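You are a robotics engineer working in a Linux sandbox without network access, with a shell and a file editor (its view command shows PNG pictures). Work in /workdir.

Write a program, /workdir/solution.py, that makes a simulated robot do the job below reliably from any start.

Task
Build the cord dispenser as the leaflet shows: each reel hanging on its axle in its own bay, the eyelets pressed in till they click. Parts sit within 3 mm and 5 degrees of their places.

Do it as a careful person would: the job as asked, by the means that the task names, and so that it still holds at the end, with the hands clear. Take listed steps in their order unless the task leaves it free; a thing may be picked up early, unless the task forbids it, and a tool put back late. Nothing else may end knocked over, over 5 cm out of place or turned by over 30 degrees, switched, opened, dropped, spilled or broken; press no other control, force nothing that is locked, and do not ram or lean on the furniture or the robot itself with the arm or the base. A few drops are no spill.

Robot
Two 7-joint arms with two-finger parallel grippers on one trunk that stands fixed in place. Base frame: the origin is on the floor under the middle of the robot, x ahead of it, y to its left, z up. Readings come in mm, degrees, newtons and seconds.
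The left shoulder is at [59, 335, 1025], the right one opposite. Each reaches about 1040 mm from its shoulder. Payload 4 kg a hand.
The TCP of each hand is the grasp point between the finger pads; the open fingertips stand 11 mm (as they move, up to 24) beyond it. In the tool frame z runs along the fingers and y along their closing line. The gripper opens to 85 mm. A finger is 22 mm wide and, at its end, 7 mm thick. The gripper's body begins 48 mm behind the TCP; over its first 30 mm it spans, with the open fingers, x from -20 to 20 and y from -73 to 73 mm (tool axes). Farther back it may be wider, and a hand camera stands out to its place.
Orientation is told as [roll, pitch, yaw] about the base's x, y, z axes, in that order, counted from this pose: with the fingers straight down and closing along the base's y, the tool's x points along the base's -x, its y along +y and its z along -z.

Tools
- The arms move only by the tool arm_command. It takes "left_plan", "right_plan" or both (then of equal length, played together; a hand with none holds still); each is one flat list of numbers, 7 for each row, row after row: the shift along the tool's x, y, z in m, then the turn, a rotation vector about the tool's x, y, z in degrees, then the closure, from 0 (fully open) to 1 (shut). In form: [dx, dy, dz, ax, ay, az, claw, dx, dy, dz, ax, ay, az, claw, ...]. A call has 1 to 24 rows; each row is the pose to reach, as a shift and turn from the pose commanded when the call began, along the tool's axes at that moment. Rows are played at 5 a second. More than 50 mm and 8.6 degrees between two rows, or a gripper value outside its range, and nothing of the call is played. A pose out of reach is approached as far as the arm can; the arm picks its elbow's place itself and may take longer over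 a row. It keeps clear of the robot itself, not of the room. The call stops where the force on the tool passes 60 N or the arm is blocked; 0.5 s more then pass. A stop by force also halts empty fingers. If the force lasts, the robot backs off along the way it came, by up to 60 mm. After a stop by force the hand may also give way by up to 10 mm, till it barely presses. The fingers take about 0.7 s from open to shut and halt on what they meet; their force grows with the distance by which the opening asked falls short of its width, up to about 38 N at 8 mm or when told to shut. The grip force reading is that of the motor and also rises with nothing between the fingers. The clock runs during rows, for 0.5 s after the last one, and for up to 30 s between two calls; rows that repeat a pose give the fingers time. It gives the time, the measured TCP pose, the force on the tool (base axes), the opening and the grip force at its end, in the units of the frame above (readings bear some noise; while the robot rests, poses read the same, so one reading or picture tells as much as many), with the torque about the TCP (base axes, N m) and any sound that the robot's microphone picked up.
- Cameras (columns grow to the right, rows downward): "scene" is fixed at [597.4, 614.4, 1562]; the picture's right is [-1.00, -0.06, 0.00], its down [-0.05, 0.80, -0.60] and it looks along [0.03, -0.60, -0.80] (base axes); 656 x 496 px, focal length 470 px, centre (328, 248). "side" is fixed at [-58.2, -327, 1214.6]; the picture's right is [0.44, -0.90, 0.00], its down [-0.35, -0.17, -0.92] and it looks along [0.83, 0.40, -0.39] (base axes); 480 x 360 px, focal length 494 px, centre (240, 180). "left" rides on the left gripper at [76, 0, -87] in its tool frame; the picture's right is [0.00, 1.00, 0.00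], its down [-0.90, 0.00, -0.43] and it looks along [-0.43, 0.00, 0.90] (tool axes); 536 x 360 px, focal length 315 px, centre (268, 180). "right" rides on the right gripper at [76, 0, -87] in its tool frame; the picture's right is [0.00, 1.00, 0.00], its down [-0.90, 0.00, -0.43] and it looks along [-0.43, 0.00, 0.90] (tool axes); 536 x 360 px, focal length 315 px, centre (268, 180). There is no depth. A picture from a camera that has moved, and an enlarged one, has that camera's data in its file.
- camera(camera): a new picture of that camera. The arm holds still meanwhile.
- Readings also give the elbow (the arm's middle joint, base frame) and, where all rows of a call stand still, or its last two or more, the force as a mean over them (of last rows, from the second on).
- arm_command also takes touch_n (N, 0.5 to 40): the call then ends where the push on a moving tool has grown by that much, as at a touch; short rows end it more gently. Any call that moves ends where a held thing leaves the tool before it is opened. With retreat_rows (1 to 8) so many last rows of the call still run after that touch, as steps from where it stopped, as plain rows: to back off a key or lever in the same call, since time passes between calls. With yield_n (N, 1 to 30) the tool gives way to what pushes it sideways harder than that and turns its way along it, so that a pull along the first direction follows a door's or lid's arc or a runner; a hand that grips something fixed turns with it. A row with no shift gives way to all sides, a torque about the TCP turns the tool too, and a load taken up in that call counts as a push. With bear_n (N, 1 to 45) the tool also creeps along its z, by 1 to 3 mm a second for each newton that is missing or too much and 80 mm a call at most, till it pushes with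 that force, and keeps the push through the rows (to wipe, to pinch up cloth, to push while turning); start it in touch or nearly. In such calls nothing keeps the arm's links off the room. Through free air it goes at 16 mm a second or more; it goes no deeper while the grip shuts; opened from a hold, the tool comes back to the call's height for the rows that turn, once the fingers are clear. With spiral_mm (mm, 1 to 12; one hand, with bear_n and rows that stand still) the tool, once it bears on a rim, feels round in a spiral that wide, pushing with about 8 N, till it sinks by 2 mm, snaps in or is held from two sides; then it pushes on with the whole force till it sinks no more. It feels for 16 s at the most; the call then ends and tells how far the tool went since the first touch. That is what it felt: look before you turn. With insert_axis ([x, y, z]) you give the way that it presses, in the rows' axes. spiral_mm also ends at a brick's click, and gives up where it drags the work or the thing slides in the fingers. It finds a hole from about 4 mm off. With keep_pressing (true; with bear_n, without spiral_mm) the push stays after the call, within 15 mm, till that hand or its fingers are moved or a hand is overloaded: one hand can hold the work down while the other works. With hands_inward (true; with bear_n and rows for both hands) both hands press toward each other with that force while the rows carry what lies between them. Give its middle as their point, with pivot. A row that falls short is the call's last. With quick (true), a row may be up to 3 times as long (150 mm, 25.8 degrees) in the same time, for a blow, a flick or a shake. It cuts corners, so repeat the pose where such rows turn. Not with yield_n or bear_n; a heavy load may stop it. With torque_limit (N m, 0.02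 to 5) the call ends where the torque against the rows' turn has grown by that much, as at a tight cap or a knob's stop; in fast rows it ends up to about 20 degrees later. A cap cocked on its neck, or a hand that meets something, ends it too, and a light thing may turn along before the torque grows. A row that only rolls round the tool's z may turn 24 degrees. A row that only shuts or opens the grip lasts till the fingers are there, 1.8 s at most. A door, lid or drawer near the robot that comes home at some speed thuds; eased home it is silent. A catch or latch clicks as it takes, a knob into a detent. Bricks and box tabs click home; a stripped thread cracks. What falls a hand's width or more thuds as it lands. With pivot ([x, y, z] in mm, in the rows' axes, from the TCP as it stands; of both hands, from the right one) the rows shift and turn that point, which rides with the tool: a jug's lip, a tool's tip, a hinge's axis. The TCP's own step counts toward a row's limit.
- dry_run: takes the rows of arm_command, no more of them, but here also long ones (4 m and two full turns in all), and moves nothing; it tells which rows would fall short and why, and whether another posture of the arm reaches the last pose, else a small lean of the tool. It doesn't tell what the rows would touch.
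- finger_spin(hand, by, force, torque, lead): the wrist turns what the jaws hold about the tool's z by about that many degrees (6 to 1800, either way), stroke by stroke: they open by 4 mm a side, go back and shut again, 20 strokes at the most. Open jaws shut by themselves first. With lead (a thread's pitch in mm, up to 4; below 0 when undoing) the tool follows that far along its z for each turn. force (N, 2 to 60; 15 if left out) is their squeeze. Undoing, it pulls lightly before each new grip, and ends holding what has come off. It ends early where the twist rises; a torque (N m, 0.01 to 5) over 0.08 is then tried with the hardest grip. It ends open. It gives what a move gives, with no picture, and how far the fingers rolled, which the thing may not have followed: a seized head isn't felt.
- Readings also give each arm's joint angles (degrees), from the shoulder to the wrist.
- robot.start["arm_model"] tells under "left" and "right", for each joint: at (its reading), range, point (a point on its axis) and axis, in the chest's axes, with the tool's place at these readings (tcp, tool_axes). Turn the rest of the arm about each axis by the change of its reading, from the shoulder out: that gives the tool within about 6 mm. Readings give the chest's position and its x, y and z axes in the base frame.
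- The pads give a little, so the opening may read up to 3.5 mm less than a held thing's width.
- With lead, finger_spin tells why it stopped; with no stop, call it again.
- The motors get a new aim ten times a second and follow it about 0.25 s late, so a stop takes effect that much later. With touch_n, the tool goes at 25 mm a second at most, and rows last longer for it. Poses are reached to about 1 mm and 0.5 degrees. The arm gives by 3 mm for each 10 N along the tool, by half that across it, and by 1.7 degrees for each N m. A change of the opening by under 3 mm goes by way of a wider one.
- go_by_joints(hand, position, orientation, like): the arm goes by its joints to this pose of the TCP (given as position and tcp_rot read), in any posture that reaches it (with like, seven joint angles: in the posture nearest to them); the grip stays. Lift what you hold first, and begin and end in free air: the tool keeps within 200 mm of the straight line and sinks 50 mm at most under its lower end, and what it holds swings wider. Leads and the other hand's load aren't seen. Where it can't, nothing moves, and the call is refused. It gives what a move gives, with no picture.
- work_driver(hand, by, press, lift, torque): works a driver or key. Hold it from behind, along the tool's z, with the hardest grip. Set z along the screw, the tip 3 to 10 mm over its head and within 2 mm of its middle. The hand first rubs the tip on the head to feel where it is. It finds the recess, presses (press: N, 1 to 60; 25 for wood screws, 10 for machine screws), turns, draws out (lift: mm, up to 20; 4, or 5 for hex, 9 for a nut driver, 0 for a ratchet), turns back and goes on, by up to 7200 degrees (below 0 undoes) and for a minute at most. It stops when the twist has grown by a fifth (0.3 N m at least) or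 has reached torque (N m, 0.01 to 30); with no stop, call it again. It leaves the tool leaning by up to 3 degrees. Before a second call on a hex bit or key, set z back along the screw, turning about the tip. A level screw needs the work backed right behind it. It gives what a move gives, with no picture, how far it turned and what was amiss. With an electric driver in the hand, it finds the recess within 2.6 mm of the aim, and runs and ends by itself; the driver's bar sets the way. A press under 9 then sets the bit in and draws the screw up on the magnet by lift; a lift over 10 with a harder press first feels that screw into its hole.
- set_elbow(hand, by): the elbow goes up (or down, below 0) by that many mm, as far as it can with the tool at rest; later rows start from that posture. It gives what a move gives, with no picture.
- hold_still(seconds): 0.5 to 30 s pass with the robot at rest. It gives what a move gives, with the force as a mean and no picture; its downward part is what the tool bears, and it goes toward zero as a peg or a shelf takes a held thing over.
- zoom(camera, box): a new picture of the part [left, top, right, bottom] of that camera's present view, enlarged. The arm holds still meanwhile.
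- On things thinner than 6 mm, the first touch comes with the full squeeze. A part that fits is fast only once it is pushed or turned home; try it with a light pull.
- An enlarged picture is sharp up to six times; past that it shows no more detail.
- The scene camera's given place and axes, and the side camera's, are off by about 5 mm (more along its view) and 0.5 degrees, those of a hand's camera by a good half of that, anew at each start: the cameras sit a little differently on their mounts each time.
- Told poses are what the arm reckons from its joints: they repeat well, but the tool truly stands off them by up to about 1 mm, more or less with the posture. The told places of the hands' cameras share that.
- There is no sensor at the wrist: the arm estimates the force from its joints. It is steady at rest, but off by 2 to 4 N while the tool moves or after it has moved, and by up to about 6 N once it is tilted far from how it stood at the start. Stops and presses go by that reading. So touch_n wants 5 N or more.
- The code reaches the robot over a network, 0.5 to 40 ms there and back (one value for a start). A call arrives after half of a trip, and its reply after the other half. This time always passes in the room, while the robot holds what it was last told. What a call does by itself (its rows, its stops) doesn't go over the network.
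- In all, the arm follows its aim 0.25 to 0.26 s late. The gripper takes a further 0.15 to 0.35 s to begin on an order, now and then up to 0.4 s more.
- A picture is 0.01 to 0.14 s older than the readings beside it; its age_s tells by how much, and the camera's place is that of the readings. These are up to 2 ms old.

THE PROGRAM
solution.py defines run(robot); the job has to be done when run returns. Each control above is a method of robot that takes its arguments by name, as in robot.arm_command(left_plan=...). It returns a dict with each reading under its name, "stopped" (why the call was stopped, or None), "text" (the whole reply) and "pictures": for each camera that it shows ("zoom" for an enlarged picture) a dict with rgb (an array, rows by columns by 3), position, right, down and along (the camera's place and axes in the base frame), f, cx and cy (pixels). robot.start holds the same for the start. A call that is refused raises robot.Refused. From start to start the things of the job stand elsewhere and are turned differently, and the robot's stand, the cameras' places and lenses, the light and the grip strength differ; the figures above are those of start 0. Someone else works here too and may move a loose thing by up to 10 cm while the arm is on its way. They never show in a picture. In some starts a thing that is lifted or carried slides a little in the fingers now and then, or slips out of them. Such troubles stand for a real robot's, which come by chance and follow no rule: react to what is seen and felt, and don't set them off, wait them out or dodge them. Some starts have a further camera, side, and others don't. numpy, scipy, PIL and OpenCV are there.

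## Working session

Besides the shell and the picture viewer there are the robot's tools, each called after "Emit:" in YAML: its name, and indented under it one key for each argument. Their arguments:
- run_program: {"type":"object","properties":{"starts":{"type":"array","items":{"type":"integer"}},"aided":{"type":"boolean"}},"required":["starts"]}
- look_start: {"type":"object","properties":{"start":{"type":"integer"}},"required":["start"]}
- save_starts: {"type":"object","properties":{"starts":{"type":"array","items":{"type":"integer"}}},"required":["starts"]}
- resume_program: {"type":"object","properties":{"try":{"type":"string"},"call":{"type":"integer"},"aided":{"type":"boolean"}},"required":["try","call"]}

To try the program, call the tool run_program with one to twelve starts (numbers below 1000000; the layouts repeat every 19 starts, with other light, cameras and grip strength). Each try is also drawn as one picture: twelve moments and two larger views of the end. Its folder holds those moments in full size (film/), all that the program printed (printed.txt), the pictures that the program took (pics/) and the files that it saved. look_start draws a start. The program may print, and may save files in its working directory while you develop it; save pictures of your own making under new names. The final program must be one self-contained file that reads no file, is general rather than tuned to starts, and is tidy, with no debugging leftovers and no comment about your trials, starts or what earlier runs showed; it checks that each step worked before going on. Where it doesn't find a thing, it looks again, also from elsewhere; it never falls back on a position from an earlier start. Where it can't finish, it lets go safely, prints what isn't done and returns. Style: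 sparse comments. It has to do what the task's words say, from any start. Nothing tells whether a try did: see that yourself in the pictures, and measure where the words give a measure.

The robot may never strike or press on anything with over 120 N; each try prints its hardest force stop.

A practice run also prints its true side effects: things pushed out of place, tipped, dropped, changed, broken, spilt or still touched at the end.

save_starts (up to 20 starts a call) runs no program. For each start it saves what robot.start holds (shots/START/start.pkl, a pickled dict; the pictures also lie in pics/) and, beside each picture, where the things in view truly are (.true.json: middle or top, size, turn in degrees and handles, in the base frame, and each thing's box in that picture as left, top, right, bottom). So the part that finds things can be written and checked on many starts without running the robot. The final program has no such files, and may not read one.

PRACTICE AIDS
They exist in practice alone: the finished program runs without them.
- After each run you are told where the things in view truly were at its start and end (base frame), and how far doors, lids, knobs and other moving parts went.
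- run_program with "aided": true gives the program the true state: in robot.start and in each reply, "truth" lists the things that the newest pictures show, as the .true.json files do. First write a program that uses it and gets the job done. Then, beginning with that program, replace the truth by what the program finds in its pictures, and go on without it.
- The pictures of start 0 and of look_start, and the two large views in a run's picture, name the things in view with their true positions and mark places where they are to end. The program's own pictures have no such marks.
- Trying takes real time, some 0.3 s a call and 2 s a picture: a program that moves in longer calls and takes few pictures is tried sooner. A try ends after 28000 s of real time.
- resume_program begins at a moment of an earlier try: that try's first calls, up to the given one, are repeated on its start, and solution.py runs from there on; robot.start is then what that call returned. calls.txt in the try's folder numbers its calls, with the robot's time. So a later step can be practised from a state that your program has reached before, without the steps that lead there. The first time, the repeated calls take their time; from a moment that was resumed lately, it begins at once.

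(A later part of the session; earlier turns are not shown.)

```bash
    # ------------------------------------------------------------ mounting

    def line_up(self, end):
        """Brings the held part just above where it engages. end is its seat's pose in the base's frame."""
        part, arm, bench = self.held, self.arm, self.bench
        self.travel(self.overhead(bench.base @ end @ inv(self.in_hand)))
        for looks, height in enumerate((15, 5, 2, 2, 2)):
            view = arm.look()
            self.see_held(view)
            if not self.see_base([view], (0,) if looks else range(-60, 61, 12)):
                self.find_base()
                raise Setback("the base was not where it had been")
            sideways = part.sideways_from(bench.base @ end)
            dbg('  off', sideways, to_twist(inv(bench.base @ end) @ part.pose))
            arm.trim()
            arm.move(raised(bench.base @ end @ inv(self.in_hand), part.how.entry + height), 3 if looks else 20)
            if looks > 1 and sideways < 1.5:
                return

    def lower(self, end):
        """Lowers the held part into its seat; where it sits on a rim, it tries a little to each side."""
        part, arm = self.held, self.arm
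        for nudge in ((0, 0), (2, 0), (-2, 0), (0, 1.7), (0, -1.7)):
            goal = self.bench.base @ shift(*nudge) @ end @ inv(self.in_hand)
            if any(nudge):
                arm.settle(raised(goal, part.how.entry + 2))
            free = arm.force  # dbg
            arm.feel(raised(goal, 1 if part.shape is REEL else -1.5), 7 if part.shape is REEL else 12, 1.5)
            self.check_hold()
            dbg('  down', nudge, to_twist(inv(self.bench.base @ end) @ part.pose), arm.force - free)
            if arm.pose[2, 3] < goal[2, 3] + part.how.engaged:
                return
            arm.move(raised(arm.pose, part.how.entry + 3), 4)
            self.see_held()
        raise Setback(f"the {part.name} does not go in")

    def bear_down(self, force, clicks):
        """Presses harder step by step, up to force or till more clicks are heard than so far."""
        arm, free = self.arm, self.arm.force
        for _ in range(force // 3):
            if arm.force[2] - free[2] < force and arm.clicks == clicks:
                arm.push(4)
                dbg('  push', place(arm.pose), arm.force - free)
        arm.move(arm.pose, 4)

    def press_home(self, part, clicks):
        """Presses on the top of a part with the shut fingertips."""
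        arm, top = self.arm, apply(part.pose, (0, 0, part.shape.corners[:, 2].max()))
        poses = [pinch(0, top, 0, -abs(lean) / 8, lean, heading(self.bench.base) + yaw).pose
                 for lean in LEANS for yaw in range(0, 360, 180 if part.shape is CHEEK else 30)]
        goal = min(poses, key=lambda pose: arm.effort(pose) - 3 * self.bench.room(
            apply(pose, hand_shape(0).skin), part, within=3))
        self.travel(raised(goal, 45))
        arm.grip(0)
        arm.settle(raised(goal, 12))
        arm.feel(raised(goal, -6), 5, 2)
        self.bear_down(25 if part.shape is EYELET else 8, clicks)
        arm.move(raised(goal, 60), 20)
        arm.grip(40)

    def is_seated(self, part, end, within=2.5):
        """Looks whether a part is in its seat; if in doubt, from further sides too."""
        views = [self.arm.look()]
        while True:
            self.see_base(views)
            seat = self.bench.base @ end
            freedom = np.array([1.5, 1.5, 2.5, 1.5, 1.5, 1]) * part.kind.telling
            part.pose, score = max((fit(views, part.shape, raised(seat, height), freedom, self.bench.things(part))
                                    for height in (0, part.how.entry)), key=second)
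            offset = to_twist(inv(seat) @ part.pose)
            dbg('  result', score, offset)
            if score > part.kind.good and norm(offset[:3]) < within and norm(offset[3:]) < 3.5:
                return True
            if len(views) == 3:
                return False
            views.append(self.view_of(place(seat), 230, views))

    def put(self, end):
        part, arm, bench = self.held, self.arm, self.bench
        self.line_up(end)
        clicks = arm.clicks
        self.lower(end)
        if part.shape is not REEL:
            self.bear_down(25 if part.shape is EYELET else 4, clicks)
        self.let_go()
        arm.move(raised(arm.aim, 50), 20)
        if part.shape is EYELET:
            if arm.clicks == clicks:
                self.press_home(part, clicks)
            home = arm.clicks > clicks or self.is_seated(part, end, 1.2)
        else:
            home = self.is_seated(part, end)
            if not home and part.shape is not REEL and part.sideways_from(bench.base @ end) < 4:
                self.press_home(part, self.arm.clicks)
                home = self.is_seated(part, end)
        if not home:
            raise bench.lose(part, "has not gone home")
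        bench.set_seat(part, min(STEPS[part.name], key=lambda seat: norm(seat - place(end))))

    def thread(self, reel):
        """Pushes the held axle through a reel where it lies. A reel that gives way shows that the axle missed."""
        axle, arm, bench = self.held, self.arm, self.bench
        reel.pose = bench.easiest(arm, axle, reel.pose, self.grasp.pose, 18)[1]

        def goal(y, z):
            return reel.pose @ shift(0, y, z) @ inv(self.in_hand)

        def push_to(y, z):
            arm.trim()
            arm.feel(goal(y, z), 8, 3)
            dbg('  in', to_twist(inv(reel.pose) @ arm.pose @ self.in_hand))
            self.check_hold()
            return self.see_part(reel, arm.look(), False)

        self.skim(goal(-62, 14))
        self.see_held()
        self.see_part(reel, arm.look(), False)
        arm.move(goal(-60, 0), 5)
        try:
            for z in (0, 1.6, -1.6):
                arm.settle(goal(-56.5, z))
                if push_to(-49.5, z) < 1.5:
                    break
            else:
                raise Setback(f"the axle does not find the bore of the {reel.name}")
            for y in (-40, -22, -2):
                given = push_to(y, z)
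                z -= 0.8 * (given > 2)
                if given > 7 and y < -30:
                    raise Setback(f"the axle pushes the {reel.name} away")
        except Setback:
            arm.move(goal(-65, 0), 5)
            raise
        self.let_go()
        bench.parts.remove(axle)
        bench.threaded.add(reel.name)
        arm.move(goal(-15, 2), 8)

    def advance(self, name):
        """Mounts one part of a sort, or takes a step towards that."""
        bench = self.bench
        if self.held:
            self.check_hold()
            self.tries_in_hand += 1
            if self.tries_in_hand > 2 or self.held.name != name or not self.grasp.exact:
                return self.set_down()
        if KINDS[name].shape is REEL and name not in bench.threaded:
            self.search(name)
            reel = bench.loose(name)[0]
            if not any(alike(reel.pose, home, 4) for home in bench.homes[name]) and self.rearrange(reel, []):
                reel = bench.loose(name)[0]
            self.fetch("axle", [reel.pose])
            return self.thread(reel)
        seats = [bench.base @ shift(*seat) for seat in bench.open_seats(name)]
        if not self.held:
            return self.put(inv(bench.base) @ self.fetch(name, seats))
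        cost, end = min((bench.easiest(self.arm, self.held, seat, inv(self.in_hand), self.grasp.width + 8)
                         for seat in seats), key=first)
        return self.put(inv(bench.base) @ end) if cost < np.inf else self.set_down()

    def complete(self, name):
        """Mounts all parts of a sort, trying again after setbacks."""
        for count in range(len(STEPS[name]), 0, -1):
            for _ in range(12):
                if len(self.bench.open_seats(name)) < count:
                    break
                try:
                    self.advance(name)
                except Setback as setback:
                    dbg('SETBACK', setback)
                    self.trouble = setback
            else:
                raise self.trouble


def run(robot):
    job = Job(robot)
    try:
        job.survey()
        for name in STEPS:
            job.complete(name)
    except Setback as setback:
        print(f"Giving up: {setback}.")
    job.park()
E
python3 - <<'E'
p='/workdir/src/10_geom.py';s=open(p).read()
s=s.replace("import functools\n","import contextlib\nimport functools\n").replace("import ConvexHull","import ConvexHull, KDTree")
s=s.replace("norm, inv, first = np.linalg.norm, np.linalg.inv, itemgetter(0)","norm, inv = np.linalg.norm, np.linalg.inv\nfirst, second = itemgetter(0), itemgetter(1)")
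open(p,'w').write(s)
p='/workdir/src/50_arm.py';s=open(p).read()
s=s.replace("def way(self, goal, step, turn_step):","def way(self, start, goal, step, turn_step):").replace("        start = self.aim\n","").replace("self.way(goal,","self.way(self.aim, goal,")
s=s.replace('''        """Moves slowly to goal. True if something stopped the hand on the way."""
        return self.play(self.way(self.aim, goal, step, 2.0), touch_n=force) is not None''','''        """Moves slowly to goal, or till the hand meets that force."""
        self.play(self.way(self.aim, goal, step, 2.0), touch_n=force)''')
s=s.replace('''        return (max(self.strain(pose), self''','''        if pose[2, 2] > -0.4:
            return np.inf
        return (max(self.strain(pose), self''')
open(p,'w').write(s)
p='/workdir/src/60_job.py';s=open(p).read()
s=s.replace("        if arm.feel(raised(goal, -0.3), 8, 5) is not None and arm.pose[2, 3] > goal[2, 3] + 3:","        arm.feel(goal, 8, 5)\n        if arm.pose[2, 3] > goal[2, 3] + 3:")
s=s.replace('''        for spot in [bench.last_seen[name]] * 2 * (name in bench.last_seen) + [*SURVEY_SPOTS] if bench.missing(name) else ():
''','''        spots = [bench.last_seen[name]] * 2 if name in bench.last_seen else []
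        for spot in [*spots, *SURVEY_SPOTS] if bench.missing(name) else ():
''')
s=s.replace("for view in views[-2:] for guess in base_guesses(view, bench)]","for view in views[-2:] for guess in candidates(view, kind, kind.rests, bench.table, (), 6)]")
s=s.replace('''        known = bench.base is not None
''','''        known, kind = bench.base is not None, Kind("base", bench.assembly, "wood", 0.5)
''').replace("if score > 0.5:","if score > kind.good:").replace('score > KINDS["base"].good','score > 0.45')
open(p,'w').write(s)
p='/workdir/src/40_search.py';s=open(p).read()
s=s.replace('''    Kind("base", BASE, "walnut", 0.45),\n''','')
s=s.replace('''"walnut": ((0.27, 0.16, -0.9), (0.15, 0.13, 0.8)),''','''"wood": ((0.25, 0.22, -0.7), (0.18, 0.24, 1.3)),''')
s=s.replace("def guesses(view, kind, rests, table):","def guesses(view, kind, rests, table, area):").replace("grid(*WORK_AREA, 110, table)","grid(*area, 110, table)")
s=s.replace("others, count):\n    \"\"\"The best","others, count, area=WORK_AREA):\n    \"\"\"The best").replace("guesses(view, kind, rests, table) if","guesses(view, kind, rests, table, area) if")
s=s.replace('''def occupied(''','''def label_shows(views, base):
    """Whether the brass label is on the face that this pose of the base takes for the front."""
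    points = apply(base, [(-70, y, z) for y in range(-30, 31, 5) for z in range(2, 19, 2)])
    return any(sample(view, colour_map(view, "brass"), points).reshape(13, -1).max(1).mean() > 0.3
               for view in views if unit(apply(inv(base), place(view.pose)) + 70 * X)[0] < -0.1)


def occupied(''')
open(p,'w').write(s)
p='/workdir/dev/plan.py';s=open(p).read()
s=s.replace("job.base=tpose","job.bench.base=tpose").replace("job.parts.append(Part(KINDS[n],tpose(x)[1]))","job.bench.add(KINDS[n],tpose(x)[1])")
for w in 'table open_seats loose parts set_seat'.split(): s=s.replace('job.'+w,'job.bench.'+w)
s=s.replace('job.base','job.bench.base').replace("job.search=lambda n:None","job.search=lambda n:None;job.rearrange=lambda *a:False").replace("        job.arm=plan.arm;","        if not plan.arm: raise Setback\n        job.arm=plan.arm;")
open(p,'w').write(s)
E
sh dev/b.sh && python3 dev/plan.py go | awk 'NR==1||NR==3||NR==5||NR==9||NR==14||NR==17'
cat > dev/surv.py <<'E'
__name__='x'
import sys;A=sys.argv[1:];sys.argv=sys.argv[:1]
exec(open('/workdir/dev/plan.py').read())
for d in A:
    sc={}
    def dbg(*a):
        if a[0]=='found': sc.setdefault(a[1][:3],[]).append(a[2])
        if a[0]=='find base': sc['base']=[a[1]]
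    V=allviews(d);V=[V[i] for i in sorted(V)[:6]];r=Replay('/workdir/runs/'+d);job=Job(r);it=iter(V);job.view_of=lambda *a:next(it)
    t0=time.time();job.survey();tj=truejob(int(d.split('start')[1])%19).bench;b=job.bench
    err=[min([norm(place(p.pose)-place(q.pose)) for p in b.parts if p.name==q.name],default=999) for q in tj.parts]
    pts=apply(b.base,[(-70,y,z) for y in range(-30,31,5) for z in range(2,19,2)])
    lab=[round(float(max(sample(v,colour_map(v,"brass"),p).reshape(13,-1).max(1).mean() for v in V if unit(apply(inv(b.base),place(v.pose))+70*X)[0]<-.1)),2) for p in (pts,pts+90*b.base[:3,1])]
    print(d,len(b.parts),'err',round(max(err),1),[q.name for q,e in zip(tj.parts,err) if e>5],'head',round(heading(b.base)-heading(tj.base),1),'label',lab,' '.join(f'{k}{min(v):.2f}' for k,v in sc.items()),round(time.time()-t0),flush=True)
E
(python3 dev/surv.py 008_start0 009_start1 009_start3 009_start4 > /tmp/s1.txt 2>&1 &  python3 dev/surv.py 009_start5 009_start7 009_start8 010_start13 > /tmp/s2.txt 2>&1; wait); cat /tmp/s1.txt /tmp/s2.txt
```

```text
0 15 | l2/25 l1/15 l1/10 l3/25 | l9/17 | l2/0 | l1/10 l1/0 l0/0 | r4/0 r2/20 | r3/0 r1/15 | r3/0 r1/10 9
2 15 | r2/15 l2/20 l1/15 l1/10 | l11/18 | l4/10 | l2/10 l1/10 l1/5 | r4/0 r5/35 | r5/15 r2/25 | r3/0 r1/20 9
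4 15 | l2/20 l1/15 l1/10 l1/10 | l9/17 | l2/0 | l1/10 l1/5 l0/0 | r4/0 r3/25 | r5/10 r1/20 | r3/0 r1/15 8
8 15 | r5/30 l5/30 l1/15 l1/5 | l13/18!728 | l4/10 | l4/20 l2/10 l1/0 | r4/0 r2/25 | r5/10 r2/25 | r3/0 r4/25 11
13 15 | r2/15 l3/20 l1/15 l3/10 | l13/18!728 | l5/12 | l3/15 l2/10 l1/5 | r4/0 r3/30 | r4/5 r2/20 | r3/0 r1/15 10
16 15 | l2/25 l1/15 l0/10 l5/15 | l10/17 | l3/5 | l2/10 l1/5 l0/0 | r4/0 r2/25 | r5/10 r2/20 | r3/0 r1/15 9
008_start0 15 err 2.0 [] head 0.0 label [0.4, 0.02] base0.82 che0.72 tie0.78 gui0.77 eye0.76 red0.80 yel0.78 blu0.83 axl0.49 58
009_start1 15 err 2.7 [] head -0.0 label [0.46, 0.02] base0.79 che0.71 tie0.64 gui0.64 eye0.77 red0.70 yel0.72 blu0.67 axl0.49 58
009_start3 15 err 2.3 [] head -0.4 label [0.5, 0.02] base0.81 che0.72 tie0.78 gui0.74 eye0.75 red0.76 yel0.77 blu0.78 axl0.46 56
009_start4 15 err 16.4 ['axle'] head -0.5 label [0.39, 0.02] base0.77 che0.70 tie0.70 gui0.59 eye0.68 red0.65 yel0.57 blu0.63 axl0.53 55
009_start5 15 err 1.8 [] head 0.0 label [0.47, 0.02] base0.79 che0.68 tie0.72 gui0.63 eye0.69 red0.74 yel0.57 blu0.68 axl0.46 61
009_start7 15 err 55.4 ['axle'] head 0.1 label [0.4, 0.02] base0.64 che0.76 tie0.82 gui0.75 eye0.74 red0.89 yel0.78 blu0.82 axl0.49 55
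009_start8 14 err 53.6 ['axle', 'axle'] head 0.1 label [0.73, 0.01] base0.79 che0.72 tie0.77 gui0.70 eye0.72 red0.63 yel0.57 blu0.61 axl0.48 56
010_start13 15 err 109.4 ['axle', 'axle'] head 0.3 label [0.59, 0.02] base0.83 che0.70 tie0.71 gui0.73 eye0.72 red0.84 yel0.72 blu0.77 axl0.41 54
```

```bash
cd /workdir && ls && wc -l src/*.py dev/*.py && cat src/40_search.py
```

```text
dev
pics
runs
shots
solution.py
src
start0
    68 src/10_geom.py
   228 src/20_shapes.py
   138 src/30_fit.py
   235 src/40_search.py
   185 src/50_arm.py
   192 src/55_bench.py
   501 src/60_job.py
     5 dev/c1.py
    29 dev/c2.py
    18 dev/c3.py
    12 dev/c4.py
    11 dev/c5.py
    74 dev/common.py
    37 dev/dims.py
    54 dev/dims2.py
    13 dev/dims3.py
    45 dev/lib0.py
    33 dev/meas.py
    12 dev/mont.py
    39 dev/plan.py
    29 dev/sc.py
    13 dev/sum.py
    14 dev/surv.py
     9 dev/t1.py
    45 dev/tail.py
    31 dev/x1.py
  2070 total

# ---------------------------------------------------------------- finding parts anywhere in a picture

TABLE = 740.0
WORK_AREA = np.array([[440, -440], [990, 550]])

# Middle and spread of log(red / green), log(green / blue) and log(green), counted from the table's grey.
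COLOURS = {
    "beech": ((0.17, 0.31, -0.15), (0.10, 0.16, 0.8)),
    "wood": ((0.25, 0.22, -0.7), (0.18, 0.24, 1.3)),
    "black": ((-0.04, -0.06, -1.3), (0.12, 0.13, 0.85)),
    "white": ((-0.02, -0.03, 0.5), (0.10, 0.10, 0.5)),
    "steel": ((-0.02, -0.03, 0.15), (0.10, 0.10, 0.7)),
    "brass": ((0.3, 1.1, -0.4), (0.2, 0.55, 1.0)),
    "red": ((1.1, -0.1, -1.1), (0.55, 0.3, 1.0)),
    "yellow": ((0.14, 1.4, -0.1), (0.17, 0.7, 0.8)),
    "blue": ((-0.48, -0.7, -0.7), (0.33, 0.4, 0.9)),
}


class Kind:
    """A sort of part.

    good is the score that shows it to be there, and home its height over the table as it is laid out.
    flat are the turns about its x and y with which it can lie by itself, propped those with which it may lean.
    """

    def __init__(self, name, shape, colour, good, home=0, flat=(), propped=()):
        self.name, self.shape, self.colour, self.good = name, shape, colour, good
        self.axis = {REEL: Y, AXLE: Y, EYELET: Z}.get(shape, 0 * Z)
        self.telling = np.r_[1, 1, 1, 1 - self.axis]
        self.size = np.ptp(shape.corners, axis=0)
        inner = shape.corners.min(0) + self.size * np.random.default_rng(1).random((600, 3))
        self.inner = inner[shape.distance(inner) < -2][:28]
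        self.rests = [shift(z=home)] + [self.resting(angles, 0) for angles in flat]
        self.odd_rests = [self.resting(angles, 0) for angles in propped] + [
            self.resting(angles, height) for angles in {(0, 0), *flat} for height in (12, 22)]

    def resting(self, angles, height):
        return shift(z=height - apply(turn(*angles), self.shape.corners)[:, 2].min()) @ turn(*angles)

    def yaws(self, rest):
        """Turns about the vertical that between them cover all the looks of a rest."""
        if abs(rest[2, :3] @ self.axis) > 0.999:
            return [0]
        return np.arange(0, 180 if abs(rest[2, 2]) > 0.999 else 360, np.clip(600 / self.size.max(), 2.5, 15))

    def paint(self, pose, eye):
        """Points that show the part's colour."""
        if self.shape is AXLE:
            return apply(pose, self.inner * (0.5, 1, 0.5))
        if self.shape is not REEL:
            return apply(pose, self.inner)
        sight = apply(inv(pose), eye)
        away = np.clip(-5 * sight[1] / (norm(sight[::2]) + 1), -16, 16)
        spread = (0.2, 0.6 - abs(away) / 32, 0.2)
        return apply(pose, self.inner * spread + 22 * unit(sight * (1, 0, 1)) + away * Y)

    def plainest(self, pose, table):
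        """The most upright of the poses that look the same, set exactly on a rest if it nearly has one."""
        if self.axis.any():
            up = np.roll(self.axis, 1)
            angle = np.arctan2(pose[2, :3] @ np.cross(self.axis, up), pose[2, :3] @ up)
            pose = pose @ turn(*np.degrees(angle) * self.axis)
        if self.shape is TIE_RAIL and pose[2, 2] < 0:
            pose = pose @ shift(z=10) @ turn(y=180)
        nearest = np.abs(pose[2, :3]).argmax()
        tilt = np.cross(pose[:3, nearest] * np.sign(pose[2, nearest]), Z) @ pose[:3, :3]
        if norm(tilt) < 0.12 and norm(np.cross(tilt, self.shape.corners), axis=1).max() < 2:
            pose = pose @ turn(*np.degrees(tilt))
            for rest in self.rests:
                if abs(rest[2, nearest]) > 0.9 and abs(table + rest[2, 3] - pose[2, 3]) < 2.5:
                    pose[2, 3] = table + rest[2, 3]
        return pose


KINDS = {kind.name: kind for kind in [
    Kind("cheek", CHEEK, "beech", 0.42, 0, [(90, 0)], [(25, 0), (45, 0), (62, 0), (76, 0), (105, 0), (0, 10)]),
    Kind("tie rail", TIE_RAIL, "beech", 0.45, 12, [(0, 0), (0, 90)], [(6, 0), (14, 0), (25, 0), (0, 35)]),
    Kind("guide rail", GUIDE_RAIL, "black", 0.42, 12, [(0, 0), (0, 90), (0, 180)], [(6, 0), (14, 0), (25, 0), (0, 35)]),
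    Kind("eyelet", EYELET, "white", 0.42, 13.7, [(0, 0), (90, 0), (180, 0)], [(45, 0), (130, 0)]),
    Kind("axle", AXLE, "steel", 0.38, 21, [(0, 0)], [(12, 0), (25, 0), (45, 0)]),
    *(Kind(colour + " reel", REEL, colour, 0.42, 36, [(0, 0), (90, 0)], [(11, 0), (25, 0), (50, 0), (75, 0)])
      for colour in BAYS)]}


def grid(low, high, step, z):
    return np.stack(np.meshgrid(*(np.arange(a, b, step) for a, b in zip(low, high)), [z]), -1).reshape(-1, 3)


def log_colours(view):
    red, green, blue = np.log(cv2.GaussianBlur(view.rgb.astype(np.float32), (0, 0), 1) + 8).transpose(2, 0, 1)
    return np.dstack([red - green, green - blue, green])


def sample(view, image, points, outside=0.0):
    pixels = view.project(points)
    index = np.clip(np.rint(pixels), 0, view.size - 1).astype(int)
    return np.where(view.shows(pixels, 0), image[index[..., 1], index[..., 0]], outside)


def colour_cast(view):
    """The tint of the table in a wide view."""
    points = grid(*WORK_AREA, 10, TABLE)
    points = points[view.shows(view.project(points)) & ~view.hidden(points)]
    colours = np.column_stack([sample(view, layer, points) for layer in log_colours(view).transpose(2, 0, 1)])
    tints = colours[colours[:, 2] > np.percentile(colours[:, 2], 30), :2]
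    common = tints[np.argmax((norm(tints[:, None] - tints[::7], axis=2) < 0.03).sum(1))]
    return np.median(tints[norm(tints - common, axis=1) < 0.05], 0)


def colour_map(view, colour):
    """For each pixel, how much it looks like the colour, from 0 to 1."""
    if colour not in view.maps:
        colours = log_colours(view) - (*view.cast, 0)
        grey = colours[(norm(colours[..., :2], axis=2) < 0.07) & (colours[..., 2] > 4.3), 2]
        colours[..., 2] -= np.clip(np.median(grey), 4.7, 5.25) if grey.size else 5.0
        middle, spread = COLOURS[colour]
        view.maps[colour] = 1 / (1 + (((colours - middle) / spread) ** 2).sum(2) ** 3)
        if colour == "steel":
            ridge = ndimage.white_tophat(colours[..., 2], int(12 * view.f / (view.pose[2, 3] - TABLE)) + 2)
            view.maps[colour] *= np.clip(ridge / 0.08 - 0.4, 0, 1)
    return view.maps[colour]


def edge_maps(view):
    """For eight directions, how surely an edge across that direction lies near each pixel."""
    if "edges" not in view.maps:
        dx, dy = (cv2.Sobel(view.image, cv2.CV_32F, *order) / 8 for order in ((1, 0), (0, 1)))
        strongest = (dx ** 2 + dy ** 2).argmax(2)[..., None]
        dx, dy = (np.take_along_axis(d, strongest, 2)[..., 0] for d in (dx, dy))
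        merit, angle = (dx ** 2 + dy ** 2) / (dx ** 2 + dy ** 2 + 25), np.arctan2(dy, dx)
        view.maps["edges"] = [ndimage.gaussian_filter(ndimage.maximum_filter(
            merit * np.cos(angle - k * np.pi / 8) ** 12, 3), 0.8) for k in range(8)]
    return view.maps["edges"]


def colour_share(views, kind, pose, others=()):
    shares = []
    for view in views:
        points = kind.paint(pose, place(view.pose))
        points = points[view.shows(view.project(points)) & ~view.hidden(points, others)]
        shares += list(sample(view, colour_map(view, kind.colour), points))
    return np.mean(shares) if shares else 0.0


def guesses(view, kind, rests, table, area):
    """Rough poses at which the part's colour and edges both show, best first."""
    colours, edges, eye = colour_map(view, kind.colour), edge_maps(view), place(view.pose)
    step, found = (2 if kind.size.min() < 19 and kind.size.max() < 70 else 3), []
    for rest, corner in itertools.product(rests, grid(*area, 110, table)):
        spots = grid((-55, -55), (55, 55), step, 0)
        home = shift(*corner + (55, 55, 0))
        rest = shift(*-apply(rest, kind.inner).mean(0)[:2]) @ rest
        spots = spots[sample(view, colours, kind.paint(home @ rest, eye)[:3] + spots[:, None]).max(1) > 0.3]
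        for yaw in kind.yaws(rest) if len(spots) else ():
            pose = home @ turn(z=yaw) @ rest
            share = sample(view, colours, kind.paint(pose, eye)[:14] + spots[:, None], 0.5).mean(1)
            likely = np.flatnonzero(share > 0.5)
            if not likely.size:
                continue
            points, tangents, _ = kind.shape.edges(apply(inv(pose), eye))
            every = len(points) // 50 + 1
            ends = [apply(pose, points[::every] + k * tangents[::every]) for k in (0, 1)]
            along = view.project(ends[1]) - view.project(ends[0])
            bins = np.rint(np.arctan2(along[:, 0], -along[:, 1]) * 8 / np.pi).astype(int) % 8
            score = sum(sample(view, edges[k], ends[0][bins == k] + spots[likely, None], 0.2).sum(1)
                        for k in set(bins)) * share[likely] / len(bins)
            for _ in range(3):
                best = score.argmax()
                found.append((score[best], shift(*spots[likely[best]]) @ pose))
                score = score * (norm(spots[likely] - spots[likely[best]], axis=1) > 14)
    return [pose for score, pose in sorted(found, key=first, reverse=True) if score > 0.15]


def alike(a, b, apart):
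    return norm(place(a) - place(b)) < apart and np.abs(np.abs(a[:3, :3].T @ b[:3, :3]) - np.eye(3)).max() < 0.5


def distinct(poses, apart, count):
    kept = []
    for pose in poses:
        near = [other for other in kept if norm(place(pose) - place(other)) < 2.5 * apart]
        if len(kept) < count and len(near) < 4 and not any(alike(pose, other, apart) for other in near):
            kept.append(pose)
    return kept


def freedom_at(pose, across, along, tilt, spin, axis=Z):
    """Spreads across and along an axis, and of turns off it and about it, told in a pose's own axes."""
    share = (axis @ pose[:3, :3]) ** 2
    return np.r_[across + (along - across) * share, tilt + (spin - tilt) * share]


def match(views, kind, pose, freedom, others=()):
    """Fits a part's edges; the score also counts its colour."""
    pose, score = fit(views, kind.shape, pose, freedom * kind.telling, others)
    score *= min(1, 1.2 * colour_share(views, kind, pose, others))
    if kind.shape is AXLE:
        beyond = apply(pose, [[(0, e * y, 0) for y in range(37, 49, 2)] for e in (-1, 1)])
        score *= 1 - 0.6 * min(sample(view, colour_map(view, "steel"), beyond).mean(1).max() for view in views)
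    return pose, score


def label_shows(views, base):
    """Whether the brass label is on the face that this pose of the base takes for the front."""
    points = apply(base, [(-70, y, z) for y in range(-30, 31, 5) for z in range(2, 19, 2)])
    return any(sample(view, colour_map(view, "brass"), points).reshape(13, -1).max(1).mean() > 0.3
               for view in views if unit(apply(inv(base), place(view.pose)) + 70 * X)[0] < -0.1)


def occupied(kind, pose, others):
    points = apply(pose, kind.inner)
    return any(np.mean(shape.distance(apply(inv(at), points)) < 1) > 0.25
               for shape, at in others if norm(place(at) - place(pose)) < 200)


def candidates(view, kind, rests, table, others, count, area=WORK_AREA):
    """The best guesses at a part that clash with none of the other things."""
    free = (pose for pose in guesses(view, kind, rests, table, area) if not occupied(kind, pose, others))
    return distinct(itertools.islice(free, 400), 9, count)


def detect(views, kind, rests, table, others=(), count=8):
    """(score, pose) of what looks like the part in any of the views, best first."""
    found = []
    for view in views:
        for guess in candidates(view, kind, rests, table, others, count):
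            freedom = freedom_at(guess, 2, *((3, 3) if rests is kind.odd_rests else (0.5, 0.2)), 2)
            pose, score = match([view], kind, guess, freedom, others)
            points = apply(pose, kind.inner)
            shown = np.mean(view.shows(view.project(points)) & ~view.hidden(points, others))
            found.append((score * min(1, 0.3 + shown), pose))
    return sorted(found, key=first, reverse=True)
```

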